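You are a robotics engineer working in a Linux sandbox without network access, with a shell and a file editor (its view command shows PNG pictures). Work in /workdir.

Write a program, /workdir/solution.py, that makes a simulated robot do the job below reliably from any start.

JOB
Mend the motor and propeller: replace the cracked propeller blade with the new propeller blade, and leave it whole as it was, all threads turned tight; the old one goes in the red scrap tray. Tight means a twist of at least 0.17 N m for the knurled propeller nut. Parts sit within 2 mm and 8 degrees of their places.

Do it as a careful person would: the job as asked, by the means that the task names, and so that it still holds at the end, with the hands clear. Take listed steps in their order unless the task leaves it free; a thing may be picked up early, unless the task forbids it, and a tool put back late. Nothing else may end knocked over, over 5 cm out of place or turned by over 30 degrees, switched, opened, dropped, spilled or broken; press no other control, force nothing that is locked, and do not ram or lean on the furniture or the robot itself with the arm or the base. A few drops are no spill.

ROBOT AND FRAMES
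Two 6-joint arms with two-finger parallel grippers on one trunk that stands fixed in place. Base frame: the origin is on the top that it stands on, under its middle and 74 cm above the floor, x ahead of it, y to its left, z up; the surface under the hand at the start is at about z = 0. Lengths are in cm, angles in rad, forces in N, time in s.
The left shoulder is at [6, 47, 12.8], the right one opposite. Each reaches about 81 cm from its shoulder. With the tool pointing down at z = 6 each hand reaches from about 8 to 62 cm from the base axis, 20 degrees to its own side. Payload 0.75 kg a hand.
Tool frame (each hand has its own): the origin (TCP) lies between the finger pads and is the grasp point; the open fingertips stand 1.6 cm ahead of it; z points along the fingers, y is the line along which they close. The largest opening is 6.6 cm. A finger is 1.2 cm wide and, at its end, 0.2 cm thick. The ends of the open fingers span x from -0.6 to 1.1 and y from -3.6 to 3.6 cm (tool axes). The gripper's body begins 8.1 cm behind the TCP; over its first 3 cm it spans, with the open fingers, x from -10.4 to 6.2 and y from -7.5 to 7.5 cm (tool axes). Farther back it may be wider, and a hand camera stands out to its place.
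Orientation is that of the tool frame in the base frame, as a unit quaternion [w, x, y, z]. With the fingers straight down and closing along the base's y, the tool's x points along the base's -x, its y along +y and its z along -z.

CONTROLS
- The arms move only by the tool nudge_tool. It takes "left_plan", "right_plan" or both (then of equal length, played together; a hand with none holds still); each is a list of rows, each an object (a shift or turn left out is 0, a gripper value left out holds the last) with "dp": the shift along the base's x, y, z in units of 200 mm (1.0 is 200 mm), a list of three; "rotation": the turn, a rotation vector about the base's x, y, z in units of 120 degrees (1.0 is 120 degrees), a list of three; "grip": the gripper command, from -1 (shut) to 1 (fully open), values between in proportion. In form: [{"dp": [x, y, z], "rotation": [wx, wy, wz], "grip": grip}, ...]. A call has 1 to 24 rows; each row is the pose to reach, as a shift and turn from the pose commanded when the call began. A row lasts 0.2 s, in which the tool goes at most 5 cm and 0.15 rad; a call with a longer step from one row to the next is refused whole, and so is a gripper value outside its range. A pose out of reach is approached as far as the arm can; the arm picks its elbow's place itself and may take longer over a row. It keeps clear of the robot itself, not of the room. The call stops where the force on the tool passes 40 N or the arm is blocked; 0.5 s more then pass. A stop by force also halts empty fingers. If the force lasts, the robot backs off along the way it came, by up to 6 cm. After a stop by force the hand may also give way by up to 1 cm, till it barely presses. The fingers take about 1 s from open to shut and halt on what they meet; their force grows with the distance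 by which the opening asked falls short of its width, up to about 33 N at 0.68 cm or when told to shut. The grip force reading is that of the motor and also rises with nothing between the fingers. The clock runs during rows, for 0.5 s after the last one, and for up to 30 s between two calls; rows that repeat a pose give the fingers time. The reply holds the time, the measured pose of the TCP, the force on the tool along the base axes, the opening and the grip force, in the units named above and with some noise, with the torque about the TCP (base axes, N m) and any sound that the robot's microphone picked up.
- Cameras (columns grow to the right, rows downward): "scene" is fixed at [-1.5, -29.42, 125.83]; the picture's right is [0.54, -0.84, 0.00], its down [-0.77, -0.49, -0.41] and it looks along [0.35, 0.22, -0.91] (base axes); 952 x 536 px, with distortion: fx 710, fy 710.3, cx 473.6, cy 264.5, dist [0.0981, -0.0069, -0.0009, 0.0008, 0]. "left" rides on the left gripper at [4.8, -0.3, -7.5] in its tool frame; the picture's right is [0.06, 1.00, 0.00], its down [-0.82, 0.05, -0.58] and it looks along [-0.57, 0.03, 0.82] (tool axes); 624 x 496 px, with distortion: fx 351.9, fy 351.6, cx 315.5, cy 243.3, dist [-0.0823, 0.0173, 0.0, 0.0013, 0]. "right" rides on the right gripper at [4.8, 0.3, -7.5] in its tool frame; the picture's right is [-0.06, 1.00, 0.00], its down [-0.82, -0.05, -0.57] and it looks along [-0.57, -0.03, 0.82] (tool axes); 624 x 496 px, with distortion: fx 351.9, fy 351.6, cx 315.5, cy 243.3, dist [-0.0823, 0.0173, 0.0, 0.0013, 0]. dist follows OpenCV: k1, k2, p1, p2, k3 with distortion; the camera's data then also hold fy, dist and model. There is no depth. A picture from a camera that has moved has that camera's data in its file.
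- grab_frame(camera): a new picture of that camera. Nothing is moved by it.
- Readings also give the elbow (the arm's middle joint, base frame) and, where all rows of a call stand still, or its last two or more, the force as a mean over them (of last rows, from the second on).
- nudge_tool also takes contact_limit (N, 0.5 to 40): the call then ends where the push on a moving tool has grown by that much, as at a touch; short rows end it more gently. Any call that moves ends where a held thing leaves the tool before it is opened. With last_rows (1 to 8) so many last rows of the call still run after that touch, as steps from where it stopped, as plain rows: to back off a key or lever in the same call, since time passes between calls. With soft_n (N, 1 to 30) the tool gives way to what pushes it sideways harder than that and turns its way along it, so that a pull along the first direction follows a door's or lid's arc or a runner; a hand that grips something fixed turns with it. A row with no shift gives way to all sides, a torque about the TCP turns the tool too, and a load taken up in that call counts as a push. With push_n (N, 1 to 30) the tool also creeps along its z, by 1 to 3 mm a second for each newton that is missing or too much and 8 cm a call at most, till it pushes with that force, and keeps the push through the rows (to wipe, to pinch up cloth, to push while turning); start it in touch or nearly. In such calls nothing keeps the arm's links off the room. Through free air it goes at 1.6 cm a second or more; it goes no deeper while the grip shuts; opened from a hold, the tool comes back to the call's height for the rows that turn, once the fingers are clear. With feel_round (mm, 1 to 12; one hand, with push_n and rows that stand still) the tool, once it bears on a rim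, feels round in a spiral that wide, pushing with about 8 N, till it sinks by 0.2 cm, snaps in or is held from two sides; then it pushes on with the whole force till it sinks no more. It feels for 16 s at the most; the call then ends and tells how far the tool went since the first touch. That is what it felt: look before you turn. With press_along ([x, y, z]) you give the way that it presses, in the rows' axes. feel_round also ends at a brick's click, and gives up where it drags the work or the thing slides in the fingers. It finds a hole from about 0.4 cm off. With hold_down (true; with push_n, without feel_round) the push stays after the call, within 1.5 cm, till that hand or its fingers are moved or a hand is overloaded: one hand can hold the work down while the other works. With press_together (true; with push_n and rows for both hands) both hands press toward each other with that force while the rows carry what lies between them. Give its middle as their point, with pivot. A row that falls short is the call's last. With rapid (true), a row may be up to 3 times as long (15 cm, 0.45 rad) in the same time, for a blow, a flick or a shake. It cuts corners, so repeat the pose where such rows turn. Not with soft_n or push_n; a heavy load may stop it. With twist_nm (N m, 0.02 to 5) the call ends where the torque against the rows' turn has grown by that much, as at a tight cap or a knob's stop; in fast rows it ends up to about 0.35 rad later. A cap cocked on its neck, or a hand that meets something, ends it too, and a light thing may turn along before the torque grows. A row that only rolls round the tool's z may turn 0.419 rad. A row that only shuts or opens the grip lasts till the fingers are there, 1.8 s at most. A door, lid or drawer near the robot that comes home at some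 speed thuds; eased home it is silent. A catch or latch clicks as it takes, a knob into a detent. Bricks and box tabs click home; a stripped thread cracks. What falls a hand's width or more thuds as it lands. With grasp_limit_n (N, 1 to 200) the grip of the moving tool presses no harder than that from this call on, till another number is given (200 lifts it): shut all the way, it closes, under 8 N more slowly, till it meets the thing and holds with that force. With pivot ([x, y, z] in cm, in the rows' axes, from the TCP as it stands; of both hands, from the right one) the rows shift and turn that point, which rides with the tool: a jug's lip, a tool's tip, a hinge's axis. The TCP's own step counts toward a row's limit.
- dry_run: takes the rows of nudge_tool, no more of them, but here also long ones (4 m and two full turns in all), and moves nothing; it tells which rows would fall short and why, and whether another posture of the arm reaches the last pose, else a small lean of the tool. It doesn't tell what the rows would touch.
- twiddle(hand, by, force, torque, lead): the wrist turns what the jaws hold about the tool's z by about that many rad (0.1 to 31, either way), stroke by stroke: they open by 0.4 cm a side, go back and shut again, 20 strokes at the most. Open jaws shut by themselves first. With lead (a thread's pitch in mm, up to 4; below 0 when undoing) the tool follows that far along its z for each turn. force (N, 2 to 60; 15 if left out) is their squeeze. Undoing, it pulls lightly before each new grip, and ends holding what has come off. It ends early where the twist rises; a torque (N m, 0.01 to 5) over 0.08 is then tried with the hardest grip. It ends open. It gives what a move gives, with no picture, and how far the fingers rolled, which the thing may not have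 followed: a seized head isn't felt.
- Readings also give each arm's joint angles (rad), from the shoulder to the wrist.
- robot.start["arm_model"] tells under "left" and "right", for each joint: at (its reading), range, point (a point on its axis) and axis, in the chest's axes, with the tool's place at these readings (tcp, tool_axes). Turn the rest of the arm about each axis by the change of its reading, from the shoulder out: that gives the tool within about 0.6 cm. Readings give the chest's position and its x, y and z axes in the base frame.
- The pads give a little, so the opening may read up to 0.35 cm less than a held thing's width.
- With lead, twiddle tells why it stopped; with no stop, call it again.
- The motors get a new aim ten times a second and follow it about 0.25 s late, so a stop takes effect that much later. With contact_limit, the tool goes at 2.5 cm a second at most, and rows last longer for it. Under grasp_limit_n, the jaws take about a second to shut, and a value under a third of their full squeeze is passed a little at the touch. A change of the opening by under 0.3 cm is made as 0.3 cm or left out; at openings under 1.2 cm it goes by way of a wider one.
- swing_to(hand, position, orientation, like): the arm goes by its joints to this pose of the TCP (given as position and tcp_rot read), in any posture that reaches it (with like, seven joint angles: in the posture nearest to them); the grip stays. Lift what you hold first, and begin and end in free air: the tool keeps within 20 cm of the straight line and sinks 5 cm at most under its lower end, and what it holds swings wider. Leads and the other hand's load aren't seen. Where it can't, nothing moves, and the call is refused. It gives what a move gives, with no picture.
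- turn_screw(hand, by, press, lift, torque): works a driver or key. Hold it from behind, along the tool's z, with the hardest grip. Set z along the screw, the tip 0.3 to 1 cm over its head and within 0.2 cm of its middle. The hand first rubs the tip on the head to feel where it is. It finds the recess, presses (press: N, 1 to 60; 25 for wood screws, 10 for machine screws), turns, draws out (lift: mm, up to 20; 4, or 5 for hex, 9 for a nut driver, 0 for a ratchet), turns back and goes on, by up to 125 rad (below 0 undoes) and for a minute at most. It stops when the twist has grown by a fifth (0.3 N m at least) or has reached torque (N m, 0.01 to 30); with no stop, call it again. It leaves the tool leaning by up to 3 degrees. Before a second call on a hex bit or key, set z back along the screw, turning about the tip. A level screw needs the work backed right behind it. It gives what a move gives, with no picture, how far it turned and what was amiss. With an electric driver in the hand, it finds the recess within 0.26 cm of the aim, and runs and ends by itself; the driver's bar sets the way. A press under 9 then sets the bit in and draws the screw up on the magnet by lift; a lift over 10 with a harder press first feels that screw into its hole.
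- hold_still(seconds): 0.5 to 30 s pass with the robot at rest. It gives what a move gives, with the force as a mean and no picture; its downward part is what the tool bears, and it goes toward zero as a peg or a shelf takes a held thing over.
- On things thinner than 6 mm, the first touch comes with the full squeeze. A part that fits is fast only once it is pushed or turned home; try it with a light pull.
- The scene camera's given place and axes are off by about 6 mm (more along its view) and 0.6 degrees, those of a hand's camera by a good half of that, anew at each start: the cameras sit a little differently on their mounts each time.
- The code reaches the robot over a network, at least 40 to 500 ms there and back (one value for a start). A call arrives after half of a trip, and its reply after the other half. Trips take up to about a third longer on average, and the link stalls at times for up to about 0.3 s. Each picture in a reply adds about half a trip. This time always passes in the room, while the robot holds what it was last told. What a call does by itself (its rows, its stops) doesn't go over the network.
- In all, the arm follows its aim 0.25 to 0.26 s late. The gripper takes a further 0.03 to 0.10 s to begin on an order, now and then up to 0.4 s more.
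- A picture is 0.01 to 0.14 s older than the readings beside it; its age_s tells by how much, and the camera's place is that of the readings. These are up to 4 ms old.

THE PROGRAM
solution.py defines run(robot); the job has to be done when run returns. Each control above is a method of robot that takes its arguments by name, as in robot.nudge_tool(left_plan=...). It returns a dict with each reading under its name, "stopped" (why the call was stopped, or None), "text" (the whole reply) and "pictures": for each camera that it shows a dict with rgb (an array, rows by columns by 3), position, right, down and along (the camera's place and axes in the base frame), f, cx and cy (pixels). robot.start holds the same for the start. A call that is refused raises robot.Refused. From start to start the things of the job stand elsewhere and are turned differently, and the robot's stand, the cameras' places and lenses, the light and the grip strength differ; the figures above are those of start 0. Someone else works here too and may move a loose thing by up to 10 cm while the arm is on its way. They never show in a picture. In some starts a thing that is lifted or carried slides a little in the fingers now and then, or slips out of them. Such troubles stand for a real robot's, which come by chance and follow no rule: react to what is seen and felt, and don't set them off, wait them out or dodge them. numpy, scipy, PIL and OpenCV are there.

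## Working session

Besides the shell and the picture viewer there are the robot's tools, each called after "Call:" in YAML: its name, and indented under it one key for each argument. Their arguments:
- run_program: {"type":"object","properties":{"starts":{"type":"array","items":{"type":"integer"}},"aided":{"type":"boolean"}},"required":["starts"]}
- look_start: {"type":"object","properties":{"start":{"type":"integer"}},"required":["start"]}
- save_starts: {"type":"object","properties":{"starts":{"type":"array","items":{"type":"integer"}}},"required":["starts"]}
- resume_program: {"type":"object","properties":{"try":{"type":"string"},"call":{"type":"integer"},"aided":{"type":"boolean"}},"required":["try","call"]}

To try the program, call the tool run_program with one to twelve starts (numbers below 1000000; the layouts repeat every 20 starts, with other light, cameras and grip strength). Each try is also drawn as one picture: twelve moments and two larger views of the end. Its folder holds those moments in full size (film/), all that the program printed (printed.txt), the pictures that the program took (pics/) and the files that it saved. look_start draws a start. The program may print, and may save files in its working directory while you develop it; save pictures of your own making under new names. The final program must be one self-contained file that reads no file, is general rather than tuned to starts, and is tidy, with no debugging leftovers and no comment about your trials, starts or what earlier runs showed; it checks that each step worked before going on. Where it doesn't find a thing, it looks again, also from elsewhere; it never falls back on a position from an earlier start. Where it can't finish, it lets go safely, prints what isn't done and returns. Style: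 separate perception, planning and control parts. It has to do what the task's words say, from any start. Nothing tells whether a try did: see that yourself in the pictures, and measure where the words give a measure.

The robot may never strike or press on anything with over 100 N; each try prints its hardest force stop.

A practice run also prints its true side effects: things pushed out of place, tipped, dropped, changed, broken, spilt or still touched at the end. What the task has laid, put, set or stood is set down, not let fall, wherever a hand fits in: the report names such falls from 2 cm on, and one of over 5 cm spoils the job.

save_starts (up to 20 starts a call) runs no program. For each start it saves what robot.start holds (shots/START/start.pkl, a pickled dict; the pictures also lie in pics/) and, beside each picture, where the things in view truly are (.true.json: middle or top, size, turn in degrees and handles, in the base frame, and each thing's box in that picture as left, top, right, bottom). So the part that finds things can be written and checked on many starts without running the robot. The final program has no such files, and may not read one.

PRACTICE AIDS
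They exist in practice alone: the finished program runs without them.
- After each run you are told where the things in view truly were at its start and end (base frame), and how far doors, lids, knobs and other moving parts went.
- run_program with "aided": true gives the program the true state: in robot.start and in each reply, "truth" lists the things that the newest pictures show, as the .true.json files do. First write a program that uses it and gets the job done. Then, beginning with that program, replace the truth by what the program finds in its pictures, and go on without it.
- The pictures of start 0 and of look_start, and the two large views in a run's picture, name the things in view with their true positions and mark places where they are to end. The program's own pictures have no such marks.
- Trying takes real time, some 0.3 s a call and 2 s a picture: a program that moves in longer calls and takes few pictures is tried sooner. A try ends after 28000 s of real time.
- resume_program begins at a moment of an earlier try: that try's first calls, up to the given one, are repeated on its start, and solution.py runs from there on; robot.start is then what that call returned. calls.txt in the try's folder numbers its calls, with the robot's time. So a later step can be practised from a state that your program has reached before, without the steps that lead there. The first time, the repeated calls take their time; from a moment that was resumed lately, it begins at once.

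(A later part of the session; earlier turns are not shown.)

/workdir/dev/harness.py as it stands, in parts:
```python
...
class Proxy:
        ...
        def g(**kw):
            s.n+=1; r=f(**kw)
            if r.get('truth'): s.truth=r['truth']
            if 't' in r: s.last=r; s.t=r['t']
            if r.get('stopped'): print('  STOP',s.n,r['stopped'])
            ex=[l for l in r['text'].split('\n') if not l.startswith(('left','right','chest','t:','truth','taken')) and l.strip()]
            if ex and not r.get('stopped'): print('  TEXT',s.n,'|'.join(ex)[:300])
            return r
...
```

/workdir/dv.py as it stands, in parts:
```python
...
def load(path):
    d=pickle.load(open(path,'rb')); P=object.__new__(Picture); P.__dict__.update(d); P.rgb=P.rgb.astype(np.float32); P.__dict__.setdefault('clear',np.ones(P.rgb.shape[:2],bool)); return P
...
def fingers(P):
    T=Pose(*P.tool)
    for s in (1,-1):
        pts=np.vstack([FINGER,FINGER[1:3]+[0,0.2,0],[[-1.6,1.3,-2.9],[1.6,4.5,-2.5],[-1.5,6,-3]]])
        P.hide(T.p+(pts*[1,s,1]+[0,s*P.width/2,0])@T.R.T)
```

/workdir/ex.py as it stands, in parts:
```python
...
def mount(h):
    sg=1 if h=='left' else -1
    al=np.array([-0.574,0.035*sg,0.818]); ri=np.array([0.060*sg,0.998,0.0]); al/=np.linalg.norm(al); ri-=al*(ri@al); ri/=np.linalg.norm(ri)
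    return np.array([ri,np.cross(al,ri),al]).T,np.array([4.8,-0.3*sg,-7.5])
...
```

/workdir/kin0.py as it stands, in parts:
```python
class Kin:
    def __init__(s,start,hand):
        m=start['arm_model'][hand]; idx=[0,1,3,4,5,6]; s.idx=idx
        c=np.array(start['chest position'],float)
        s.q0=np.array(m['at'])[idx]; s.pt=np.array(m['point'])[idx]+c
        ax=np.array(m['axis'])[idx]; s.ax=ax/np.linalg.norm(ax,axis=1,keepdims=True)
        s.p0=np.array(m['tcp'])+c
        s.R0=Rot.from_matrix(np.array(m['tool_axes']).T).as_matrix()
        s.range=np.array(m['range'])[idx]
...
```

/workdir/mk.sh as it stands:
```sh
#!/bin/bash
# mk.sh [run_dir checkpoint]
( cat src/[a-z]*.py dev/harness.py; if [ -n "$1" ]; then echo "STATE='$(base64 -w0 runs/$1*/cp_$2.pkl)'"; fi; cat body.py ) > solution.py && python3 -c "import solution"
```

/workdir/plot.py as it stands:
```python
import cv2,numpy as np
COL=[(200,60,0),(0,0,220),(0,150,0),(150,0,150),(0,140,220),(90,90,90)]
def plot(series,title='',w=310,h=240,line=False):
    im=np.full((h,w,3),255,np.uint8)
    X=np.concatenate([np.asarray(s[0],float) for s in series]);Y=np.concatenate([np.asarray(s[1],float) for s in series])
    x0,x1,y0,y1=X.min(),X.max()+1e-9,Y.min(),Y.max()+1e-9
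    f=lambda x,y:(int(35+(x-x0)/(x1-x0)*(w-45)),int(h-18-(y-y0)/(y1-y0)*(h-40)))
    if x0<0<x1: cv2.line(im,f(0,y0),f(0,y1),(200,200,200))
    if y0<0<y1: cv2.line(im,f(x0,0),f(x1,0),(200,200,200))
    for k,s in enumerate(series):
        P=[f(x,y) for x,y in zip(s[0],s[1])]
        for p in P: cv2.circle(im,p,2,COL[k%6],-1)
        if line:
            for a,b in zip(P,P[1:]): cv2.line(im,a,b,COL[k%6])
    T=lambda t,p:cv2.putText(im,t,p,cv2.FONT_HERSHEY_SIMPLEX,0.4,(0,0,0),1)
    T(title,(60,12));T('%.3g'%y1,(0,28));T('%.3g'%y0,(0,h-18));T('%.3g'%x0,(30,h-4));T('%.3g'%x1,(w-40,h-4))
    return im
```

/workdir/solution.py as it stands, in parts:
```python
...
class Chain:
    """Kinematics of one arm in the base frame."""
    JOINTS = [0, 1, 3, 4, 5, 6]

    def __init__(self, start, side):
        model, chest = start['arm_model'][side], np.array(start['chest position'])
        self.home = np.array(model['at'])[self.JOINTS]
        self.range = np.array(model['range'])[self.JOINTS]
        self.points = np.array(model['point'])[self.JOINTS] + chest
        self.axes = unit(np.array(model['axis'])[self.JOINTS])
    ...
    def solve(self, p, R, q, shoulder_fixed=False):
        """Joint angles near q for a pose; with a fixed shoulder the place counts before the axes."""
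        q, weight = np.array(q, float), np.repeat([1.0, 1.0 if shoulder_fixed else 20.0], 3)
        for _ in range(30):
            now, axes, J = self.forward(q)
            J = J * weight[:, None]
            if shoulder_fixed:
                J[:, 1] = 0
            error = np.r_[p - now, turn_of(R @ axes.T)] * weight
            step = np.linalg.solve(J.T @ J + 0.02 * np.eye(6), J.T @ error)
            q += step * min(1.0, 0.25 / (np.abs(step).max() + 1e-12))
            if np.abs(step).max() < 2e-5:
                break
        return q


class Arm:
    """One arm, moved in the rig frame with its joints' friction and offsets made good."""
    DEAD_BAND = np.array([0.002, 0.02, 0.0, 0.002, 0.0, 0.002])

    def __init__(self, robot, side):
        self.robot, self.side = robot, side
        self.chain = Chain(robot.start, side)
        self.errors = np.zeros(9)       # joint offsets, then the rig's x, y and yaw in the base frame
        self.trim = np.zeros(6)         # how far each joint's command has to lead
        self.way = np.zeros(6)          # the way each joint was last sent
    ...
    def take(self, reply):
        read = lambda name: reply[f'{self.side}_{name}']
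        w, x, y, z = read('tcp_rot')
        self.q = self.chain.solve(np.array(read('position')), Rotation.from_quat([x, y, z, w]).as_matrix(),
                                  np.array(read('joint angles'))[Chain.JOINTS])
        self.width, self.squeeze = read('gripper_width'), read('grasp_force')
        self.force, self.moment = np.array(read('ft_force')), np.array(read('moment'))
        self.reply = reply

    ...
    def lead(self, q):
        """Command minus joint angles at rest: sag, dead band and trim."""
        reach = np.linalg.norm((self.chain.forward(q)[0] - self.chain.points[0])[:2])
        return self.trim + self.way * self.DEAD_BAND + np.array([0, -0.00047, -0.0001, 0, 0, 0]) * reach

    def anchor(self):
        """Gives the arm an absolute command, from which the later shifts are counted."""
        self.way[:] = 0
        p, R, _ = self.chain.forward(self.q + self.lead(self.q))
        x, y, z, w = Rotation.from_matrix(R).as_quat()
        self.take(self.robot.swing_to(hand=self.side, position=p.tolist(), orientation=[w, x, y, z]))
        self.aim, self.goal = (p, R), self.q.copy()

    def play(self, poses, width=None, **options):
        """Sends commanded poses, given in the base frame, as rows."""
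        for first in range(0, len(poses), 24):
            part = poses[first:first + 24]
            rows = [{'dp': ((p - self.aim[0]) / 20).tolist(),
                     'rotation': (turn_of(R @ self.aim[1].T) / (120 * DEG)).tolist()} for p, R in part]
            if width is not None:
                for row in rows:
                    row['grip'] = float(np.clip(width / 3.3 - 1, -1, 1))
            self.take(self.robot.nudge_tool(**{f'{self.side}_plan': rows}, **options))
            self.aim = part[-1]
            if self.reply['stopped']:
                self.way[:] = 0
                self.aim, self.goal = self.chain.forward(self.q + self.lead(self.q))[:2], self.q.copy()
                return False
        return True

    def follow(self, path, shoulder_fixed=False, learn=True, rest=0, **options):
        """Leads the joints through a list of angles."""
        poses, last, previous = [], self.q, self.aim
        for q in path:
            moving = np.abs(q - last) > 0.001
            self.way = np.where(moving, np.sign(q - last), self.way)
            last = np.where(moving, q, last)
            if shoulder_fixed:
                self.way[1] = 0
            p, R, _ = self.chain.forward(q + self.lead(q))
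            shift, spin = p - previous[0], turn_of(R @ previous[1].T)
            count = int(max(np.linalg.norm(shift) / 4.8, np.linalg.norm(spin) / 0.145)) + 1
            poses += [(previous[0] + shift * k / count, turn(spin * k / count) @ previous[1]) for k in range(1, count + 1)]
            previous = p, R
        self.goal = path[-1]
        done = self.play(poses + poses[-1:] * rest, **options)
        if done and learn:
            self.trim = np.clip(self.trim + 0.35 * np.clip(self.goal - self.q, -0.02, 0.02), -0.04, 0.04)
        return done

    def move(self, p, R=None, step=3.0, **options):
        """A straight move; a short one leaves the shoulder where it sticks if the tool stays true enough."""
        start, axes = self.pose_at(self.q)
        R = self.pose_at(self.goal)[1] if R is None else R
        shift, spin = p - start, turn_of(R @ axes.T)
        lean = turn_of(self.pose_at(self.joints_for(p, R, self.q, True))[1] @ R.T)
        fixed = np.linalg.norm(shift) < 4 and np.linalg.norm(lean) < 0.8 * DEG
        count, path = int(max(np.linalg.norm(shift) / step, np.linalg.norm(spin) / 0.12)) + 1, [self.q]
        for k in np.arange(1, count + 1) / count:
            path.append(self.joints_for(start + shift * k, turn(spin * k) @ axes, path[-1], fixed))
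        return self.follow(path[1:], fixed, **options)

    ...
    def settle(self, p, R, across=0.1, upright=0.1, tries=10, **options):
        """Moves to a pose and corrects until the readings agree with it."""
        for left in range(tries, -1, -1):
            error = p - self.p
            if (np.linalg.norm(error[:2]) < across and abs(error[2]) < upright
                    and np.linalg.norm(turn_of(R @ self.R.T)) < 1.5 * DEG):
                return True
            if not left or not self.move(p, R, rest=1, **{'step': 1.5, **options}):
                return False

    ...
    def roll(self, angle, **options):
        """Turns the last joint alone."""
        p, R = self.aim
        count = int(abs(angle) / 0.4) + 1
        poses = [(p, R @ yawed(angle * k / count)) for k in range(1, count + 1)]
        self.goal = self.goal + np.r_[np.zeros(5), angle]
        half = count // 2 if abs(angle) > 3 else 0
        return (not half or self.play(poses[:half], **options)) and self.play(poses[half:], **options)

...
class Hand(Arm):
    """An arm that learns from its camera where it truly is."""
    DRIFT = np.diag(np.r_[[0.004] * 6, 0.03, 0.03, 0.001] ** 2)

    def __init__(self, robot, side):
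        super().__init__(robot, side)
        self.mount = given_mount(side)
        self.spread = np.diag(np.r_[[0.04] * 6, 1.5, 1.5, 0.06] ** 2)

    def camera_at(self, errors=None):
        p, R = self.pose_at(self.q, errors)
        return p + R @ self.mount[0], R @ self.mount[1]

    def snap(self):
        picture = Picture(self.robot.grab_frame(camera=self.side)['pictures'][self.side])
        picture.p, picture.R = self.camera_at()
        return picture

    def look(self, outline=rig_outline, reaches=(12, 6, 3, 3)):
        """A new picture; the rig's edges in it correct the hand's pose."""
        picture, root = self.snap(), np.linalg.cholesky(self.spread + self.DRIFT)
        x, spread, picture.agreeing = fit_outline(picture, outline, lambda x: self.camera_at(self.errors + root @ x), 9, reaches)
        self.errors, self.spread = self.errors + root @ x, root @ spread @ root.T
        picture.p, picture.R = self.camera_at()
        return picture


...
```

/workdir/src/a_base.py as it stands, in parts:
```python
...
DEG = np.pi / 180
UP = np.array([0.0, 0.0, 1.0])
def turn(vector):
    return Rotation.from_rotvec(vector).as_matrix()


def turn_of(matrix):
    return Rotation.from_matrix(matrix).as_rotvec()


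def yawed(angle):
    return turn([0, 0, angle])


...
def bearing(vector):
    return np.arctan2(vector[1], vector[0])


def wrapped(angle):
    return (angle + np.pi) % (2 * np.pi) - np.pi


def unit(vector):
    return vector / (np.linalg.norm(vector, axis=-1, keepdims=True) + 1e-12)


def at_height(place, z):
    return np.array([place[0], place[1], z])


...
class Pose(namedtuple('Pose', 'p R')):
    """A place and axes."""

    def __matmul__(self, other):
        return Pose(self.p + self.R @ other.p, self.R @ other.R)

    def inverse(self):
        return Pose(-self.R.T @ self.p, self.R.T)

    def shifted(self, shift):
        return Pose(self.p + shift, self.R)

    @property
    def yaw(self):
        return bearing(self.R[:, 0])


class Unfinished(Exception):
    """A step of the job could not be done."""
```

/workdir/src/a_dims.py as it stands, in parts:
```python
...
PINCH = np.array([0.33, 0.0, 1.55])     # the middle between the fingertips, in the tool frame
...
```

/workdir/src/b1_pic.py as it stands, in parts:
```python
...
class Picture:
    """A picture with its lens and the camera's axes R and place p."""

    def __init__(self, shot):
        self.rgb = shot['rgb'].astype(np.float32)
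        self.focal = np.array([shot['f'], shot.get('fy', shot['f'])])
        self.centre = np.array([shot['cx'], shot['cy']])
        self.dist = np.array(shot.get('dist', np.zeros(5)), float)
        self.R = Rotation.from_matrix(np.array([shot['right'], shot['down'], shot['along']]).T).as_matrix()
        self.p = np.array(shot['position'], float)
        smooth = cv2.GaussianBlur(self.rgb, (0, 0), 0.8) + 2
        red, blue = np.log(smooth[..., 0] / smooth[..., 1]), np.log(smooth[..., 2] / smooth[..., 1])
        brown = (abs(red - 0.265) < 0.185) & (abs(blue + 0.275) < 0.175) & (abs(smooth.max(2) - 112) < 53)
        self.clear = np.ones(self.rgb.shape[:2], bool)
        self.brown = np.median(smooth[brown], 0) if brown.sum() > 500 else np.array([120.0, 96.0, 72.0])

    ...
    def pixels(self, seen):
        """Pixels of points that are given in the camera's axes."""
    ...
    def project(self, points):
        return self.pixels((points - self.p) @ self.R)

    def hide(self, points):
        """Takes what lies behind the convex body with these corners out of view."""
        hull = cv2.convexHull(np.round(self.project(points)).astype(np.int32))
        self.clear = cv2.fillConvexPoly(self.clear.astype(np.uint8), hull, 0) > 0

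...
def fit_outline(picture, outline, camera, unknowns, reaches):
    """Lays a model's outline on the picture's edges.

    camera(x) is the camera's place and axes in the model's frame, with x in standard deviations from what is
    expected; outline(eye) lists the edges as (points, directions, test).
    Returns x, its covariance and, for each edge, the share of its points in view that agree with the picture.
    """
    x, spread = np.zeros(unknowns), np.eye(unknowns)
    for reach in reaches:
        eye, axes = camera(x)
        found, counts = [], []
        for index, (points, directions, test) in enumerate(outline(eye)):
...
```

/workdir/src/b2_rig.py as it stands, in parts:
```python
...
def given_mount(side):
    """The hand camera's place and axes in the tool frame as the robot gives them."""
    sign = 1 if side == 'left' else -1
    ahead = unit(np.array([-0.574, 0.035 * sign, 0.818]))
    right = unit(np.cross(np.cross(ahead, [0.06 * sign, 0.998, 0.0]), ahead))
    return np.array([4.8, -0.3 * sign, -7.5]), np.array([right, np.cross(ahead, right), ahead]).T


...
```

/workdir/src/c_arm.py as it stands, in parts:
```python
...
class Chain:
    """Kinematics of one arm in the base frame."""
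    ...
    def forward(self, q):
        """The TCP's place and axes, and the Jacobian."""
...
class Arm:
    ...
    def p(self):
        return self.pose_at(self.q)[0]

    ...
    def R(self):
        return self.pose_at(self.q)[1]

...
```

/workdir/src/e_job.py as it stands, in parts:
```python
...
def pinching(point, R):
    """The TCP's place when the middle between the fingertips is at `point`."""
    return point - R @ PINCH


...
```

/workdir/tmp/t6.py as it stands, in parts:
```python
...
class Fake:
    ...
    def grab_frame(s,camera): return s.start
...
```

```bash
cd /workdir && for r in 026 027 028; do echo "=== $r"; awk '/^STATE=/{f=1} f' runs/${r}_start0/solution.py | grep -v "^STATE=" | cut -c1-260; done; for r in 017 026 027; do echo; echo "== $r"; cut -c1-200 runs/${r}_start0/printed.txt | head -40; done
```

```text
=== 026
def run(robot):
    job=begin(robot); L,R=job.left,job.right
    B=tool_facing(np.pi,96*DEG)
    R.move(pinching(np.array([-3,-0.2,14.5]),B),B); keep(R.look(),'c3',R)
    T=tool_facing(90*DEG,96*DEG); c=np.array([12.5,-19-3.3,0])
    R.move(pinching(np.array([-6,-10,15]),B),B); R.swing(pinching(at_height(c,14),T),T); keep(R.look(),'c4',R)
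    R.settle(pinching(at_height(c,3.5),T),T,across=0.2,upright=0.3); keep(R.look(),'c5',R)
    R.sink(pinching(at_height(c,0),T),T,give=0.4,step=0.4); show(R,'sunk'); R.grip(3.2)
    R.move(pinching(at_height(c,10),T),T); keep(R.look(),'c6',R); truth(job,'cracked','tray')
    R.move(pinching(at_height(c,15),T),T,width=6.6); B=tool_facing(np.pi)
    R.swing(pinching(np.array([-3,0,14.5]),B),B); keep(R.look(),'s0',R)
    R.settle(pinching(np.array([-3,0,11]),B),B); keep(R.look(),'s1',R); truth(job,'hub','blade')
    R.move(pinching(np.array([-3,0,15]),B),B)
    V=tool_facing(20*DEG); R.swing(pinching(np.array([-1,0,14.5]),V),V);  keep(R.look(),'s2',R)
    R.move(pinching(np.array([-4,-1.5,9.5]),V),V);  keep(R.look(),'s3',R)
    R.move(pinching(np.array([-4,-1.5,15]),V),V); R.move(np.array([-8,-22,20]),V)
    # left fetches
    N=tool_facing(-90*DEG); root=np.array([8.6+0.15,17.9+4.4,0])
    L.move(pinching(at_height(root,12)-[0,3,0],N),N); keep(L.look(reaches=(25,12,6,3,3)),'b0',L)
    L.settle(pinching(at_height(root,5),N),N,across=0.2,upright=0.3,width=3.5); keep(L.look(),'b1',L)
    checkpoint(job,'fetch')
=== 027
def nearest_blade(job,near):
    T=job.robot.truth; st=job.true_axis
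    c=[(np.array(t['centre'])-st,t['yaw']*DEG,t['tilt'],t['foot_top_z']) for t in T if t['name']=='propeller blade']
    return min(c,key=lambda b:np.linalg.norm(b[0][:2]-near[:2]))
def run(robot):
    job=begin(robot); L,R=job.left,job.right
    L.look()
    c,yaw,_,_=nearest_blade(job,np.array([8.5,17.9,0])); print(c,yaw/DEG)
    N=tool_facing(yaw,92*DEG); root=at_height(c-4.45*heading(yaw),1.55)
    L.settle(pinching(root+1.5*UP,N),N,across=0.15,upright=0.3,width=2.8); keep(L.look(),'f0',L)
    print(L.settle(pinching(root,N),N)); keep(L.look(),'f1',L); show(L,'at')
    L.grip(0); show(L,'grip'); keep(L.look(),'f2',L)
    L.move(pinching(root+3*UP,N),N); keep(L.look(),'f3',L); print(nearest_blade(job,c))
    L.move(pinching(at_height(root,16),N),N)
    H=tool_facing(-90*DEG,92*DEG); spot=np.array([-9.5,5.5,1.55])
    L.move(pinching(np.array([-9.5,20,16]),H),H)
    L.move(pinching(at_height(spot,14),H),H); keep(L.look(),'f4',L)
    L.settle(pinching(spot+1.2*UP,H),H,across=0.2,upright=0.3); keep(L.look(),'f5',L)
    L.sink(pinching(spot-1.5*UP,H),H,give=0.4,step=0.3); show(L,'sunk'); keep(L.look(),'f6',L)
    L.grip(2.8); L.move(pinching(at_height(spot,14),H),H); keep(L.look(),'f7',L)
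    L.move(np.array([-2,26,20]),H,width=6.6)
    c,yaw,tilt,z=nearest_blade(job,spot); print(c,yaw/DEG,tilt,z)
    G=tool_facing(yaw,104*DEG); root=at_height(c-4.2*heading(yaw),1.65)
    R.swing(pinching(at_height(root,16),G),G); keep(R.look(reaches=(25,12,6,3,3)),'h0',R); show(R,'h0'); print(R.q/DEG)
    R.move(pinching(at_height(root,5),G),G,width=2.8); keep(R.look(),'h1',R)
    print(R.settle(pinching(root+0.8*UP,G),G)); keep(R.look(),'h2',R)
    print(R.settle(pinching(root,G),G,upright=0.06)); keep(R.look(),'h3',R); show(R,'at')
    R.grip(0); show(R,'grip'); keep(R.look(),'h4',R)
    R.move(pinching(root+3*UP,G),G); keep(R.look(),'h5',R); print(nearest_blade(job,c))
    R.move(pinching(at_height(root,16),G),G)
    I=tool_facing(183.5*DEG,102*DEG)
    R.swing(pinching(np.array([-7,0,16]),I),I); keep(R.look(),'i0',R)
    R.move(pinching(np.array([-4.5,-0.3,12]),I),I); keep(R.look(),'i1',R); print(nearest_blade(job,np.array([-8,0,0])))
    checkpoint(job,'held')
=== 028
def nearest_blade(job,near):
    T=job.robot.truth; st=job.true_axis
    c=[(np.array(t['centre'])-st,t['yaw'],t['tilt'],t['foot_top_z']) for t in T if t['name']=='propeller blade']
    return min(c,key=lambda b:np.linalg.norm(b[0][:2]-near[:2]))
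def run(robot):
    job=begin(robot); L,R=job.left,job.right
    tool=lambda: Pose(R.p,R.R)
    held=Pose(np.array([1.205,0,1.235]),tool_facing(0,103.2*DEG).T)
    hub=Pose(np.array([0,-0.1,9.8]),yawed(183*DEG))
    aim=lambda out,up: hub@Pose(np.array([PIN+out,0,up]),np.eye(3))@held.inverse()
    R.settle(*aim(1.3,1.6),across=0.2,upright=0.3); P=R.look(); keep(P,'j0',R)
    hub,a=fit_pose(P,hub_outline,locate(P,hub_outline,hub,0.3,8*DEG),(0.2,0.2,0.03,0.1,0.1,5)); print(hub.p,hub.yaw/DEG,a)
    hub=Pose(hub.p,yawed(hub.yaw))
    blade=lambda: (hub.inverse()@tool()@held).p-[PIN,0,0]
    for k in range(14):
        R.move(*aim(0,1.1),rest=1,step=1.5); e=blade(); print(k,e,R.force)
        if np.hypot(*e[:2])<0.04 and abs(e[2]-1.1)<0.15: break
    keep(R.snap(),'j1',R)
    checkpoint(job,'over')
    for z in (0.8,0.5,0.2,-0.1):
        R.move(*aim(0,z),rest=1,learn=False); print(z,blade(),R.force); keep(R.snap(),f'j2_{z}',R)
    print(nearest_blade(job,np.array([-6,0,0]))); truth(job,'hub')
    checkpoint(job,'in')
    R.grip(1.6); keep(R.snap(),'j3',R); print(nearest_blade(job,np.array([-6,0,0])))
    R.move(*aim(0,2)); keep(R.snap(),'j4',R); print(nearest_blade(job,np.array([-6,0,0]))); truth(job,'hub')

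== 017
pre #15 t13 l p [-2.37  4.12  6.42] tilt [ 28.  -48.6] F [-2.7  2.4  0.6] M [0.18 0.12 0.03] w 5.8 0.1
True
at #23 t20 l p [-0.62  1.26  6.25] tilt [ 28.  -48.2] F [-1.8  2.2 -1.6] M [ 0.    0.03 -0.01] w 5.8 0.0
grip #24 t22 l p [-0.58  1.21  6.34] tilt [ 28.1 -48.3] F [-0.2  2.2 -0.2] M [ 0.14  0.1  -0.09] w 4.09 32.9
   T red motor bell [0.  0.  8.9] -90.0 0 [4.7, 13.1]
   T propeller blade [ 8.5 17.9  1.5] -90.0 5 [0.8, 2.2]
   T propeller blade [ 3.1 -5.4  9.4] -60.0 1 [9.0, 9.9]
   T propeller blade [3.1 5.2 9.4] 60.0 1 [9.0, 9.9]
   T racked propeller blade [-6.1 -0.1  9.4] -179.0 1 [8.9, 9.9]
True
 #33 t31 r p [ 0.22  0.31 17.5 ] tilt [-0.4 -0.2] F [3.1 5.7 3.2] M [-0.12  0.14  0.  ] w 6.6 0.1
True
 #38 t35 r p [ 0.2   0.29 12.87] tilt [-0.  -0.2] F [-4.5 -6.3 -2.6] M [ 0.08 -0.1   0.01] w 6.6 0.1
grip #39 t37 r p [ 0.24  0.3  13.  ] tilt [-0.2  0.1] F [1.7 4.2 1.1] M [-0.15 -0.03 -0.01] w 4.9 33.0
  TEXT 41 heard: pop
up #41 t39 r p [ 0.23  0.16 16.89] tilt [-0.4 -0.2] F [ -6.5 -11.   -4.2] M [ 0.12 -0.08 -0.06] w 4.9 33.3
   T red motor bell [ 0.  -0.1  9. ] -90.0 0 [4.8, 13.2]
   T ite spinner back plate [ 0.  -0.1 11.1] -90.0 0 [10.7, 11.6]
   T orange spinner [ 0.  -0.2 17.4] -90.0 0 [14.9, 19.9]
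 #52 t50 r p [ -9.17 -24.14   5.06] tilt [0.  0.1] F [ 0.8  1.8 -3.5] M [ 0.09 -0.12  0.05] w 4.9 32.9
sunk #57 t55 r p [ -9.17 -24.09   3.12] tilt [0.6 0.3] F [ -8.6 -10.8  27.1] M [-0.02  0.05  0.04] w 4.9 32.8
   T ite spinner back plate [ 0.  -0.1 11.2] -90.0 0 [10.7, 11.6]
   T orange spinner [ -9.6 -24.1   3.7] -150.0 0 [1.2, 6.2]
CP nut 64

== 026
sunk #319 t338 r p [ 12.52 -21.83   3.11] tilt [ 0.6 -5.7] F [-6.3 -2.   9.8] M [-0.07  0.15 -0.01] w 1.22 33.2
   T racked propeller blade [ 12.3 -19.1   1.9] 89.0 5 [1.2, 2.6]
   T red scrap tray [ 12.1 -19.1   2.3] -90.0 0 [1.2, 3.4]
   T grey propeller hub [-0.1 -0.2  9.2] -177.0 0 [8.6, 9.8]
   T propeller blade [ 8.6 17.8  1.5] -92.0 5 [0.8, 2.2]
   T propeller blade [ 3.1 -5.4  9.1] -59.0 4 [8.3, 9.9]
   T propeller blade [2.8 5.2 9.1] 62.0 4 [8.3, 9.9]
   T blue hub plate [ -1.9 -15.8   1.6] -150.0 0 [1.2, 1.9]
   T racked propeller blade [ 12.3 -19.1   1.9] 89.0 5 [1.2, 2.6]
CP fetch 352

== 027
[ 8.6 17.8  1.5] -92.0
True
at #366 t385 l p [ 8.68 21.87  3.12] tilt [-0.5  2.4] F [-2.1  1.2  0.4] M [0.13 0.07 0.  ] w 2.77 0.0
grip #367 t386 l p [ 8.68 21.83  3.14] tilt [-0.5  2.2] F [ 0.9 -0.9 -0.4] M [ 0.11  0.12 -0.01] w 1.03 33.7
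(array([ 8.8, 17.7,  4.3]), -1.6057029118347832, 2, [3.8, 4.8])
sunk #382 t401 l p [-9.51  5.02  3.15] tilt [0.  1.6] F [-0.6 -1.8  9.7] M [ 0.43  0.16 -0.06] w 1.03 33.0
[-9.5  0.8  1.5] -90.0 5 [0.8, 2.2]
h0 #389 t411 r p [-9.62  4.07 17.16] tilt [-0.2 13.5] F [-2.1 -7.8 -1.8] M [-0.07  0.    0.01] w 6.6 0.0
[ 66.93  24.21  67.19   9.28  76.54 154.7 ]
True
True
at #402 t422 r p [-9.52  4.21  3.  ] tilt [-0.1 13.4] F [-0.2  0.2 -1.3] M [-0.06  0.06  0.03] w 2.81 0.0
grip #403 t423 r p [-9.5   4.24  3.05] tilt [-0.2 13.5] F [-1.7 -1.8  0.2] M [ 0.08 -0.1   0.02] w 1.03 33.0
(array([-9.5,  0.7,  4.6]), -1.5707963267948966, 1, [4.1, 5.0])
(array([-8.6, -0.6, 11.8]), -3.0892327760299634, 1, [11.3, 12.3])
CP held 413
```

```bash
cd /workdir && ls -la runs/034_start0/pics | head -8; head -5 runs/034_start0/calls.txt | cut -c1-200; tail -5 runs/034_start0/calls.txt | cut -c1-200; grep -h "STOP\|TEXT" runs/*/printed.txt | sed 's/[0-9]\+/N/g' | sort | uniq -c | sort -rn | head -20 | cut -c1-250; df -h /workdir | tail -1; python3 - <<'E'
import pickle,numpy as np
exec(open('/workdir/dv.py').read())
np.set_printoptions(precision=4)
for s in (0,1,5):
    st=pickle.load(open(f'shots/{s}/start.pkl','rb'))
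    for side in ('left','right'):
        P=Picture(st['pictures'][side]); w,x,y,z=st[side+'_tcp_rot']; T=Pose(np.array(st[side+'_position']),Rotation.from_quat([x,y,z,w]).as_matrix())
        m=T.inverse()@Pose(P.p,P.R); g=given_mount(side); print(s,side,m.p,turn_of(m.R@g[1].T)/DEG, st['pictures'][side]['position'],st['pictures'][side]['along'])
E
```

```text
total 3164
drwxr-xr-x 2 agent agent   4096 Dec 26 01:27 .
drwxr-xr-x 4 agent agent   4096 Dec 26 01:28 ..
-rw-r--r-- 1 agent agent    275 Jan  1  1970 494_right.json
-rw-r--r-- 1 agent agent 450642 Jan  1  1970 494_right.png
-rw-r--r-- 1 agent agent    271 Jan  1  1970 496_right.json
-rw-r--r-- 1 agent agent 456101 Jan  1  1970 496_right.png
-rw-r--r-- 1 agent agent    270 Jan  1  1970 498_right.json
1 0.8 s swing_to
2 0.8 s grab_frame
3 1.1 s grab_frame
4 2.0 s swing_to
5 2.0 s grab_frame
462 480.9 s nudge_tool
463 480.9 s grab_frame
464 481.9 s nudge_tool
465 482.0 s grab_frame
466 482.9 s nudge_tool
      3   TEXT N the right tool went since the first touch: [-N.N, N.N, -N.N]
      1   TEXT N the right tool went since the first touch: [N.N, -N.N, N.N]
      1   TEXT N heard: pop
      1   STOP N stopped in row N (right hand): the held thing left the tool; the commanded pose is now the measured one
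/dev/vda        252G  2.2G   79G   3% /
0 left [ 4.795  -0.2761 -7.4156] [0.1193 0.0265 0.03  ] [28.83 11.06 33.54] [ 0.5654  0.0424 -0.8237]
0 right [ 4.8198  0.2192 -7.5236] [ 0.1686  0.0958 -0.0137] [ 25.85 -17.49  33.75] [ 0.5662 -0.0427 -0.8232]
1 left [ 4.8982 -0.3261 -7.3446] [-0.0352  0.0004  0.0141] [29.77  7.43 33.47] [ 0.5676  0.0424 -0.8222]
1 right [ 4.7893  0.3992 -7.5343] [-0.1779  0.0838  0.0806] [ 25.02 -18.71  33.85] [ 0.5696 -0.0387 -0.821 ]
5 left [ 4.7847 -0.3154 -7.445 ] [ 0.0037 -0.0749  0.0142] [22.79  8.8  37.18] [ 0.5702  0.043  -0.8203]
5 right [ 4.8078  0.3487 -7.4747] [ 0.0709 -0.0912  0.0583] [ 29.03 -10.29  33.6 ] [ 0.569  -0.0397 -0.8214]
```

```bash
cd /workdir && python3 - <<'E'
import pickle,numpy as np
exec(open('/workdir/dv.py').read())
np.set_printoptions(precision=3)
for side in ('left','right'):
    A=[]
    for s in range(20):
        st=pickle.load(open(f'shots/{s}/start.pkl','rb'))
        P=Picture(st['pictures'][side]); w,x,y,z=st[side+'_tcp_rot']; T=Pose(np.array(st[side+'_position']),Rotation.from_quat([x,y,z,w]).as_matrix())
        m=T.inverse()@Pose(P.p,P.R); g=given_mount(side); A.append(np.r_[m.p,turn_of(m.R@g[1].T)/DEG])
    print(np.mean(A,0),np.std(A,0))
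    C=Chain(st,side); print(C.forward(np.array(st[side+'_joint angles'])[Chain.JOINTS])[0],st[side+'_position'],st['arm_model'][side]['tcp'],st['chest position'])
print(st['text'][:600]); print(st.keys())
E
cat > body.py <<'E'
def run(robot):
    r=robot.start
    for k in range(5):
        for side in ('right',):
            P=Picture(robot.grab_frame(camera=side)['pictures'][side]); w,x,y,z=r[side+'_tcp_rot']; T=Pose(np.array(r[side+'_position']),Rotation.from_quat([x,y,z,w]).as_matrix())
            m=T.inverse()@Pose(P.p,P.R); g=given_mount(side); print(m.p.round(3).tolist(),(turn_of(m.R@g[1].T)/DEG).round(2),r[side+'_position'],P.p)
        r=robot.hold_still(seconds=1.0)
        if k==2: robot.nudge_tool(right_plan=[{'rotation':[0,0,0.05*i]} for i in range(1,20)]); r=robot.hold_still(seconds=8.0)
E
./mk.sh
```

```text
[ 4.805 -0.298 -7.43   0.009  0.017  0.014] [0.032 0.02  0.025 0.067 0.06  0.058]
[32.514 14.134 26.082] [32.54, 14.13, 26.06] [32.54, 14.14, 13.28] [0.0, -0.01, 12.8]
[ 4.783  0.317 -7.512  0.011  0.003 -0.005] [0.056 0.052 0.017 0.089 0.069 0.056]
[ 32.383 -14.256  26.086] [32.44, -14.23, 26.13] [32.42, -14.23, 13.32] [0.0, -0.01, 12.8]
t: 0.0
left_position: [32.54, 14.13, 26.06]
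left_tcp_rot: [-0.003, 0.0, 1.0, 0.005]
left_ft_force: [0.0, 0.4, -0.2]
left_moment: [-0.02, 0.01, 0.04]
left_gripper_width: 6.6
left_grasp_force: 0.0
left_joint angles: [0.892, 0.244, 0.0, 1.14, 0.0, 1.772, 0.89]
left_elbow: [14.22, 36.89, 40.51]
right_position: [32.44, -14.23, 26.13]
right_tcp_rot: [-0.004, -0.001, 1.0, -0.005]
right_ft_force: [-0.6, -0.2, 0.2]
right_moment: [-0.01, 0.03, -0.01]
right_gripper_width: 6.6
right_grasp_force: 0.1
right_joint angles: [0.892, 0.239, 0.0, 1.147, 0.002, 1.772, 0.888]
right_elbow: [14.08, -37.02, 40.52]
che
dict_keys(['stopped', 'text', 't', 'left_position', 'left_tcp_rot', 'left_ft_force', 'left_moment', 'left_gripper_width', 'left_grasp_force', 'left_joint angles', 'left_elbow', 'right_position', 'right_tcp_rot', 'right_ft_force', 'right_moment', 'right_gripper_width', 'right_grasp_force', 'right_joint angles', 'right_elbow', 'chest position', 'chest axes', 'pictures', 'arm_model'])
```

Call:
run_program:
  starts: [1]
  aided: true

```text
start 1: the program ran to its end; ended at 26 s after 12 calls; force stops 0; side effects: none; picture: runs/035_start1/film.png
truly, at the start (base frame, cm): black cross mount middle [33.0, -6.5, 4.8], turned -90.0 degrees; red motor bell middle [33.0, -6.5, 8.8], turned -90.0 degrees; silver drive collar middle [33.0, -6.5, 8.2], turned -90.0 degrees; grey propeller hub middle [33.0, -6.5, 9.2], turned -180.0 degrees; propeller blade middle [41.5, 11.4, 1.5], turned -90.0 degrees; propeller blade middle [36.1, -11.8, 9.3], turned -60.0 degrees; propeller blade middle [36.1, -1.2, 9.3], turned 60.0 degrees; white spinner back plate middle [33.0, -6.5, 10.9], turned -90.0 degrees; orange spinner middle [33.0, -6.5, 13.3], turned -90.0 degrees; cracked propeller blade middle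 [26.9, -6.5, 9.3], turned 180.0 degrees; red scrap tray top [35.6, -18.9, 1.6], turned -173.0 degrees; red scrap tray middle [35.6, -18.9, 2.3], turned 7.0 degrees; motor stand middle [33.0, -6.5, 3.0], turned -90.0 degrees; motor building board middle [37.0, -6.5, 0.6], turned -90.0 degrees; blue club t-shirt middle [30.1, -53.2, 5.3], its own corners (two of the hem, then the upper outer ends) [[42.1, -51.1, 5.5], [41.7, -57.6, 5.0], [33.0, -60.2, 5.1], [33.5, -46.0, 5.3]], the middle of its top edge [42.6, -53.2, 4.9], 27% lying open; motor leaflet middle [67.8, -8.3, 13.3], turned -90.0 degrees
truly, at the end (base frame, cm): black cross mount middle [33.0, -6.5, 4.8], turned -90.0 degrees; red motor bell middle [33.0, -6.5, 8.8], turned -90.0 degrees; silver drive collar middle [33.0, -6.5, 8.2], turned -90.0 degrees; grey propeller hub middle [33.0, -6.5, 9.2], turned -180.0 degrees; propeller blade middle [41.5, 11.4, 1.5], turned -90.0 degrees; propeller blade middle [36.1, -11.8, 9.3], turned -60.0 degrees; propeller blade middle [36.1, -1.2, 9.3], turned 60.0 degrees; blue hub plate middle [33.0, -6.5, 10.1], turned -90.0 degrees; white spinner back plate middle [33.0, -6.5, 10.9], turned -90.0 degrees; orange spinner middle [33.0, -6.5, 13.3], turned -90.0 degrees; cracked propeller blade middle [26.9, -6.5, 9.3], turned 180.0 degrees; red scrap tray top [35.6, -18.9, 1.6], turned -173.0 degrees; red scrap tray middle [35.6, -18.9, 2.3], turned 7.0 degrees; motor stand middle [33.0, -6.5, 3.0], turned -90.0 degrees; motor building board middle [37.0, -6.5, 0.6], turned -90.0 degrees; blue club t-shirt middle [30.1, -53.2, 5.3], its own corners (two of the hem, then the upper outer ends) [[42.1, -51.1, 5.5], [41.7, -57.6, 5.0], [33.0, -60.2, 5.1], [33.5, -46.0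, 5.3]], the middle of its top edge [42.6, -53.2, 4.9], 27% lying open
[4.819, 0.399, -7.544] [-0.25  0.17  0.09] [29.78, -19.16, 26.3] [ 24.99 -18.71  33.86]
[4.805, 0.385, -7.524] [-0.15  0.1   0.02] [29.76, -19.17, 26.29] [ 25.   -18.74  33.84]
[4.815, 0.385, -7.524] [-0.15  0.12  0.04] [29.77, -19.18, 26.28] [ 25.   -18.75  33.83]
[4.709, 0.285, -7.51] [-0.07 -0.06  0.03] [29.69, -19.26, 26.51] [ 31.44 -23.64  34.02]
[4.713, 0.276, -7.51] [-0.08 -0.05  0.02] [29.69, -19.26, 26.49] [ 31.45 -23.64  34.  ]
```

```bash
cd /workdir && cp -r src src_old && python3 - <<'E'
import re
s=open('src/a_base.py').read()
s=s.replace('''    @property
    def yaw(self):
        return bearing(self.R[:, 0])


class Unfinished(Exception):
    """A step of the job could not be done."""
''','''    def carry(self, points):
        return self.p + np.asarray(points) @ self.R.T

    @property
    def yaw(self):
        return bearing(self.R[:, 0])


def level(place, yaw=0.0):
    return Pose(np.array(place, float), yawed(yaw))


class Unfinished(Exception):
    """A step of the job could not be done."""


class Slipped(Exception):
    """A thing has left the fingers."""
''')
open('src/a_base.py','w').write(s)
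E
cat > src/c_arm.py <<'E'
# ---------------------------------------------------------------------------
# Control: arms and hands
# ---------------------------------------------------------------------------
class Chain:
    """Kinematics of one arm in the base frame."""
    JOINTS = [0, 1, 3, 4, 5, 6]

    def __init__(self, start, side):
        model, chest = start['arm_model'][side], np.array(start['chest position'])
        self.home = np.array(model['at'])[self.JOINTS]
        self.range = np.array(model['range'])[self.JOINTS]
        self.points = np.array(model['point'])[self.JOINTS] + chest
        self.axes = unit(np.array(model['axis'])[self.JOINTS])
        self.tcp = np.array(model['tcp']) + chest
        self.tool = Rotation.from_matrix(np.array(model['tool_axes']).T).as_matrix()

    def forward(self, q):
        """The tool's pose and the Jacobian."""
        axes, points, R, t = [], [], np.eye(3), np.zeros(3)
        for axis, point, own in zip(self.axes, self.points, turn(self.axes * (q - self.home)[:, None])):
            axes.append(R @ axis)
            points.append(R @ point + t)
            t, R = t + R @ (point - own @ point), R @ own
        p = R @ self.tcp + t
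        return Pose(p, R @ self.tool), np.vstack([np.cross(axes, p - np.array(points)).T, np.transpose(axes)])

    def pose(self, q):
        return self.forward(q)[0]

    def solve(self, pose, q, shoulder_fixed=False):
        """Joint angles near q for a pose; with a fixed shoulder the place counts before the axes."""
        q, weight = np.array(q, float), np.repeat([1.0, 1.0 if shoulder_fixed else 20.0], 3)
        for _ in range(40):
            now, J = self.forward(q)
            J = J * weight[:, None]
            if shoulder_fixed:
                J[:, 1] = 0
            error = np.r_[pose.p - now.p, turn_of(pose.R @ now.R.T)] * weight
            step = np.linalg.solve(J.T @ J + 0.02 * np.eye(6), J.T @ error)
            q += step * min(1.0, 0.25 / (np.abs(step).max() + 1e-12))
            if np.abs(step).max() < 2e-5:
                break
        return q


class Arm:
    """One arm, moved in the rig frame with its joints' friction and offsets made good."""
    DEAD_BAND = np.array([0.002, 0.02, 0.0, 0.002, 0.0, 0.002])

    def __init__(self, robot, side):
        self.robot, self.side = robot, side
        self.chain = Chain(robot.start, side)
        self.errors = np.zeros(9)       # joint offsets, then the rig's x, y and yaw in the base frame
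        self.trim = np.zeros(6)         # how far each joint's command has to lead
        self.way = np.zeros(6)          # the way each joint was last sent
        self.take(robot.start)
        self.aim, self.goal = self.chain.pose(self.q), self.q.copy()

    def take(self, reply):
        read = lambda name: reply[f'{self.side}_{name}']
        w, x, y, z = read('tcp_rot')
        self.q = self.chain.solve(Pose(np.array(read('position')), Rotation.from_quat([x, y, z, w]).as_matrix()),
                                  np.array(read('joint angles'))[Chain.JOINTS])
        self.width, self.squeeze = read('gripper_width'), read('grasp_force')
        self.force, self.moment = np.array(read('ft_force')), np.array(read('moment'))
        self.reply = reply

    def pose_at(self, q, errors=None):
        errors = self.errors if errors is None else errors
        return level(at_height(errors[6:8], 0), errors[8]).inverse() @ self.chain.pose(q + errors[:6])

    def joints_for(self, pose, near, shoulder_fixed=False):
        rig, offsets = level(at_height(self.errors[6:8], 0), self.errors[8]), self.errors[:6]
        return self.chain.solve(rig @ pose, near + offsets, shoulder_fixed) - offsets

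    @property
    def pose(self):
        return self.pose_at(self.q)

    @property
    def pinch(self):
        return self.pose.carry(PINCH)

    @property
    def shoulder(self):
        return yawed(-self.errors[8]) @ (self.chain.points[0] - at_height(self.errors[6:8], 0))

    def posture_for(self, pose):
        """Joint angles for a pose with the fingers roughly down, starting from the arm's first posture."""
        near = self.chain.home.copy()
        near[0] = bearing(pose.p - self.shoulder) * np.sign(self.chain.axes[0, 2])
        spin = turn_of(self.pose_at(near).R.T @ pose.R)
        near[5] = wrapped(near[5] + spin[2])
        q = self.joints_for(pose, near)
        return np.r_[q[:5], wrapped(q[5])]

    def reaches(self, pose, margin=0.05):
        q = self.posture_for(pose)
        inside = np.all((q > self.chain.range[:, 0] + margin) & (q < self.chain.range[:, 1] - margin))
        return inside and np.linalg.norm(self.pose_at(q).p - pose.p) < 0.05

    def within_reach(self, pose):
        """The pose, or the same leaning outward about the fingertips just as far as it takes to reach it."""
        pinch = pose.carry(PINCH)
        hinge = unit(np.cross(pinch - self.shoulder, UP))
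        leaning = [pinching(pinch, turn(hinge * lean) @ pose.R) for lean in np.arange(0, 41, 2) * DEG]
        return next(filter(self.reaches, leaning), pose)

    def lead(self, q):
        """Command minus joint angles at rest: sag, dead band and trim."""
        reach = np.linalg.norm((self.chain.pose(q).p - self.chain.points[0])[:2])
        return self.trim + self.way * self.DEAD_BAND + np.array([0, -0.00047, -0.0001, 0, 0, 0]) * reach

    def anchor(self):
        """Gives the arm an absolute command, from which the later shifts are counted."""
        self.way[:] = 0
        self.aim = self.chain.pose(self.q + self.lead(self.q))
        x, y, z, w = Rotation.from_matrix(self.aim.R).as_quat()
        self.take(self.robot.swing_to(hand=self.side, position=self.aim.p.tolist(), orientation=[w, x, y, z]))
        self.goal = self.q.copy()

    def play(self, poses, width=None, **options):
        """Sends commanded poses, given in the base frame, as rows; returns False if the robot stopped on the way."""
        for first in range(0, len(poses), 24):
            part = poses[first:first + 24]
            rows = [{'dp': ((p - self.aim.p) / 20).tolist(),
                     'rotation': (turn_of(R @ self.aim.R.T) / (120 * DEG)).tolist()} for p, R in part]
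            if width is not None:
                for row in rows:
                    row['grip'] = float(np.clip(width / 3.3 - 1, -1, 1))
            self.take(self.robot.nudge_tool(**{f'{self.side}_plan': rows}, **options))
            self.aim = part[-1]
            if self.reply['stopped']:
                self.anchor_after_stop()
                return False
        return True

    def anchor_after_stop(self):
        self.way[:] = 0
        self.aim, self.goal = self.chain.pose(self.q + self.lead(self.q)), self.q.copy()
        if 'left the tool' in self.reply['stopped']:
            raise Slipped

    def follow(self, path, shoulder_fixed=False, learn=True, rest=0, **options):
        """Leads the joints through a list of angles."""
        poses, last, previous = [], self.q, self.aim
        for q in path:
            moving = np.abs(q - last) > 0.001
            self.way = np.where(moving, np.sign(q - last), self.way)
            last = np.where(moving, q, last)
            if shoulder_fixed:
                self.way[1] = 0
            pose = self.chain.pose(q + self.lead(q))
            poses += between(previous, pose, 4.8, 0.145)
            previous = pose
        self.goal = path[-1]
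        done = self.play(poses + poses[-1:] * rest, **options)
        if done and learn:
            self.trim = np.clip(self.trim + 0.35 * np.clip(self.goal - self.q, -0.02, 0.02), -0.04, 0.04)
        return done

    def move(self, pose, step=3.0, **options):
        """A straight move; a short one leaves the shoulder where it sticks if the tool stays true enough."""
        lean = turn_of(self.pose_at(self.joints_for(pose, self.q, True)).R @ pose.R.T)
        fixed = np.linalg.norm(pose.p - self.pose.p) < 4 and np.linalg.norm(lean) < 0.8 * DEG
        path = [self.q]
        for stage in between(self.pose, pose, step, 0.12):
            path.append(self.joints_for(stage, path[-1], fixed))
        return self.follow(path[1:], fixed, **options)

    def swing(self, pose, **options):
        """A move by the joints, which is safe where the wrist passes through straight or has far to roll."""
        goal = self.joints_for(pose, self.q) if pose.R[2, 2] > -0.7 else self.posture_for(pose)
        goal[5] = wrapped(goal[5])
        count = int(np.abs(goal - self.q).max() / 0.1) + 1
        return self.follow([self.q + (goal - self.q) * k / count for k in range(1, count + 1)], **options)

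    def settle(self, pose, across=0.1, upright=0.1, tries=10, **options):
        """Moves to a pose and corrects until the readings agree with it."""
        for left in range(tries, -1, -1):
            error = pose.p - self.pose.p
            if (np.linalg.norm(error[:2]) < across and abs(error[2]) < upright
                    and np.linalg.norm(turn_of(pose.R @ self.pose.R.T)) < 1.5 * DEG):
                return True
            if not left or not self.move(pose, rest=1, **{'step': 1.5, **options}):
                return False

    def ease(self, p, across, press, down=True, calls=30):
        """Lowers or raises the TCP to p with the shoulder alone, while the wrist keeps it in line with p.

        Gives up, and returns False, when the shoulder's command is `press` past the point where it should move.
        """
        command, sense = self.chain.solve(self.aim, self.q), 1 if down else -1
        for _ in range(calls):
            error = yawed(self.errors[8]) @ (p - self.pose.p)
            slope = self.chain.forward(self.q + self.errors[:6])[1]
            sag = self.lead(self.q)[1] - self.trim[1] - self.way[1] * self.DEAD_BAND[1]
            slack = 0.017 + sense * (sag - (command - self.q)[1])
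            if sense * error[2] > 0 or slack < -press:
                break
            command[3:5] += np.clip(0.3 * np.linalg.solve(slope[:2, 3:5], error[:2]), -0.005, 0.005)
            if np.linalg.norm(error[:2]) < across:
                command[1] += sense * max(slack, 0.005)
            if not self.play([self.chain.pose(command)] * 2):
                break
        self.goal = self.q.copy()
        return sense * (p[2] - self.pose.p[2]) > 0

    def roll(self, angle, **options):
        """Turns the last joint alone."""
        count = int(abs(angle) / 0.4) + 1
        poses = [self.aim @ level(np.zeros(3), angle * k / count) for k in range(1, count + 1)]
        self.goal = self.goal + np.r_[np.zeros(5), angle]
        half = count // 2 if abs(angle) > 3 else 0
        return (not half or self.play(poses[:half], **options)) and self.play(poses[half:], **options)

    def grip(self, width, **options):
        self.play([self.aim], width, **options)


class Hand(Arm):
    """An arm that learns from its camera where it truly is."""
    DRIFT = np.diag(np.r_[[0.004] * 6, 0.03, 0.03, 0.001] ** 2)

    def __init__(self, robot, side):
        super().__init__(robot, side)
        self.mount = given_mount(side)
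        self.spread = np.diag(np.r_[[0.04] * 6, 1.5, 1.5, 0.06] ** 2)
        read, shown = self.aim, Picture(robot.start['pictures'][side]).camera @ self.mount.inverse()
        self.bias = Pose(read.p - shown.p, read.R @ shown.R.T)

    def snap(self):
        """A new picture, placed in the rig frame; its camera data also tell how far the arm has crept."""
        picture = Picture(self.robot.grab_frame(camera=self.side)['pictures'][self.side])
        shown = picture.camera @ given_mount(self.side).inverse()
        self.q = self.chain.solve(Pose(shown.p + self.bias.p, self.bias.R @ shown.R), self.q)
        picture.camera = self.pose @ self.mount
        return picture

    def look(self, outline=rig_outline, reaches=(12, 6, 3, 3)):
        """A new picture with the fingers hidden; the rig's edges in it correct the hand's pose."""
        picture, root = self.snap(), np.linalg.cholesky(self.spread + self.DRIFT)
        for corners in finger_bodies(self.width):
            picture.hide(self.pose.carry(corners))
        camera = lambda x: self.pose_at(self.q, self.errors + root @ x) @ self.mount
        x, spread, picture.agreeing = fit_outline(picture, outline, camera, 9, reaches)
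        picture.camera = camera(x)
        self.errors, self.spread = self.errors + root @ x, root @ spread @ root.T
        return picture


E
python3 - <<'E'
s=open('/workdir/src/a_base.py').read()
s=s.replace('''class Unfinished(Exception):''','''def between(start, end, length, angle):
    """Poses that lead straight from start to end in steps no longer than this length and angle."""
    shift, spin = end.p - start.p, turn_of(end.R @ start.R.T)
    count = int(max(np.linalg.norm(shift) / length, np.linalg.norm(spin) / angle)) + 1
    return [Pose(start.p + shift * k / count, turn(spin * k / count) @ start.R) for k in range(1, count + 1)]


class Unfinished(Exception):''')
open('/workdir/src/a_base.py','w').write(s)
s=open('/workdir/src/b1_pic.py').read()
s=s.replace('''"""A picture with its lens and the camera's axes R and place p."""''','''"""A picture with its lens and the camera's pose."""''')
s=s.replace('''        self.R = Rotation.from_matrix(np.array([shot['right'], shot['down'], shot['along']]).T).as_matrix()
        self.p = np.array(shot['position'], float)
''','''        axes = Rotation.from_matrix(np.array([shot['right'], shot['down'], shot['along']]).T).as_matrix()
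        self.camera = Pose(np.array(shot['position'], float), axes)
''')
s=s.replace("return self.pixels((points - self.p) @ self.R)","return self.pixels((points - self.camera.p) @ self.camera.R)")
s=s.replace("""camera(x) is the camera's place and axes in the model's frame""","""camera(x) is the camera's pose in the model's frame""")
open('/workdir/src/b1_pic.py','w').write(s)
E
python3 - <<'E'
import pickle,numpy as np
st=pickle.load(open('/workdir/shots/0/start.pkl','rb'))
for s in ('left','right'): print(st['arm_model'][s])
E
```

```text
{'at': [0.91124, 0.3625, 0.0, 0.96203, 0.00209, 1.83207, 0.91246], 'range': [[-3.05433, 3.05433], [-1.81514, 1.22173], [0.0, 0.0], [0.03491, 3.10669], [-3.05433, 3.05433], [-1.8326, 2.19911], [-3.05433, 3.05433]], 'point': [[6.0, 47.0, -4.8], [6.0, 47.0, 0.0], [6.0, 47.0, 0.0], [15.93, 34.19, 25.94], [27.82, 18.87, 30.82], [33.76, 11.2, 33.26], [33.65, 11.31, 22.79]], 'axis': [[0.0, 0.0, -1.0], [0.7902, 0.6128, 0.0], [0.0, 0.0, 0.0], [0.7902, 0.6128, 0.0], [-0.5943, 0.7664, -0.2439], [0.7905, 0.6124, -0.0021], [0.0108, -0.0105, 0.9999]], 'slides': [False, False, False, False, False, False, False], 'tcp': [33.55, 11.41, 13.29], 'tool_axes': [[-1.0, -0.0015, 0.0099], [-0.0014, 0.9999, 0.0105], [-0.01, 0.0105, -0.9999]]}
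{'at': [0.87022, 0.09477, 0.0, 1.34076, 0.00192, 1.7195, 0.86813], 'range': [[-3.05433, 3.05433], [-1.81514, 1.22173], [0.0, 0.0], [0.03491, 3.10669], [-3.05433, 3.05433], [-1.8326, 2.19911], [-3.05433, 3.05433]], 'point': [[6.0, -47.0, -4.8], [6.0, -47.0, 0.0], [6.0, -47.0, 0.0], [11.65, -40.3, 29.31], [24.43, -25.15, 32.0], [30.81, -17.57, 33.35], [30.71, -17.67, 22.87]], 'axis': [[0.0, 0.0, 1.0], [-0.7645, 0.6446, 0.0], [0.0, 0.0, 0.0], [-0.7645, 0.6446, 0.0], [0.6387, 0.7575, 0.1347], [-0.7647, 0.6444, 0.0019], [-0.0102, -0.0091, -0.9999]], 'slides': [False, False, False, False, False, False, False], 'tcp': [30.62, -17.75, 13.37], 'tool_axes': [[-1.0, -0.0015, 0.0094], [-0.0016, 1.0, -0.0091], [-0.0094, -0.0091, -0.9999]]}
```

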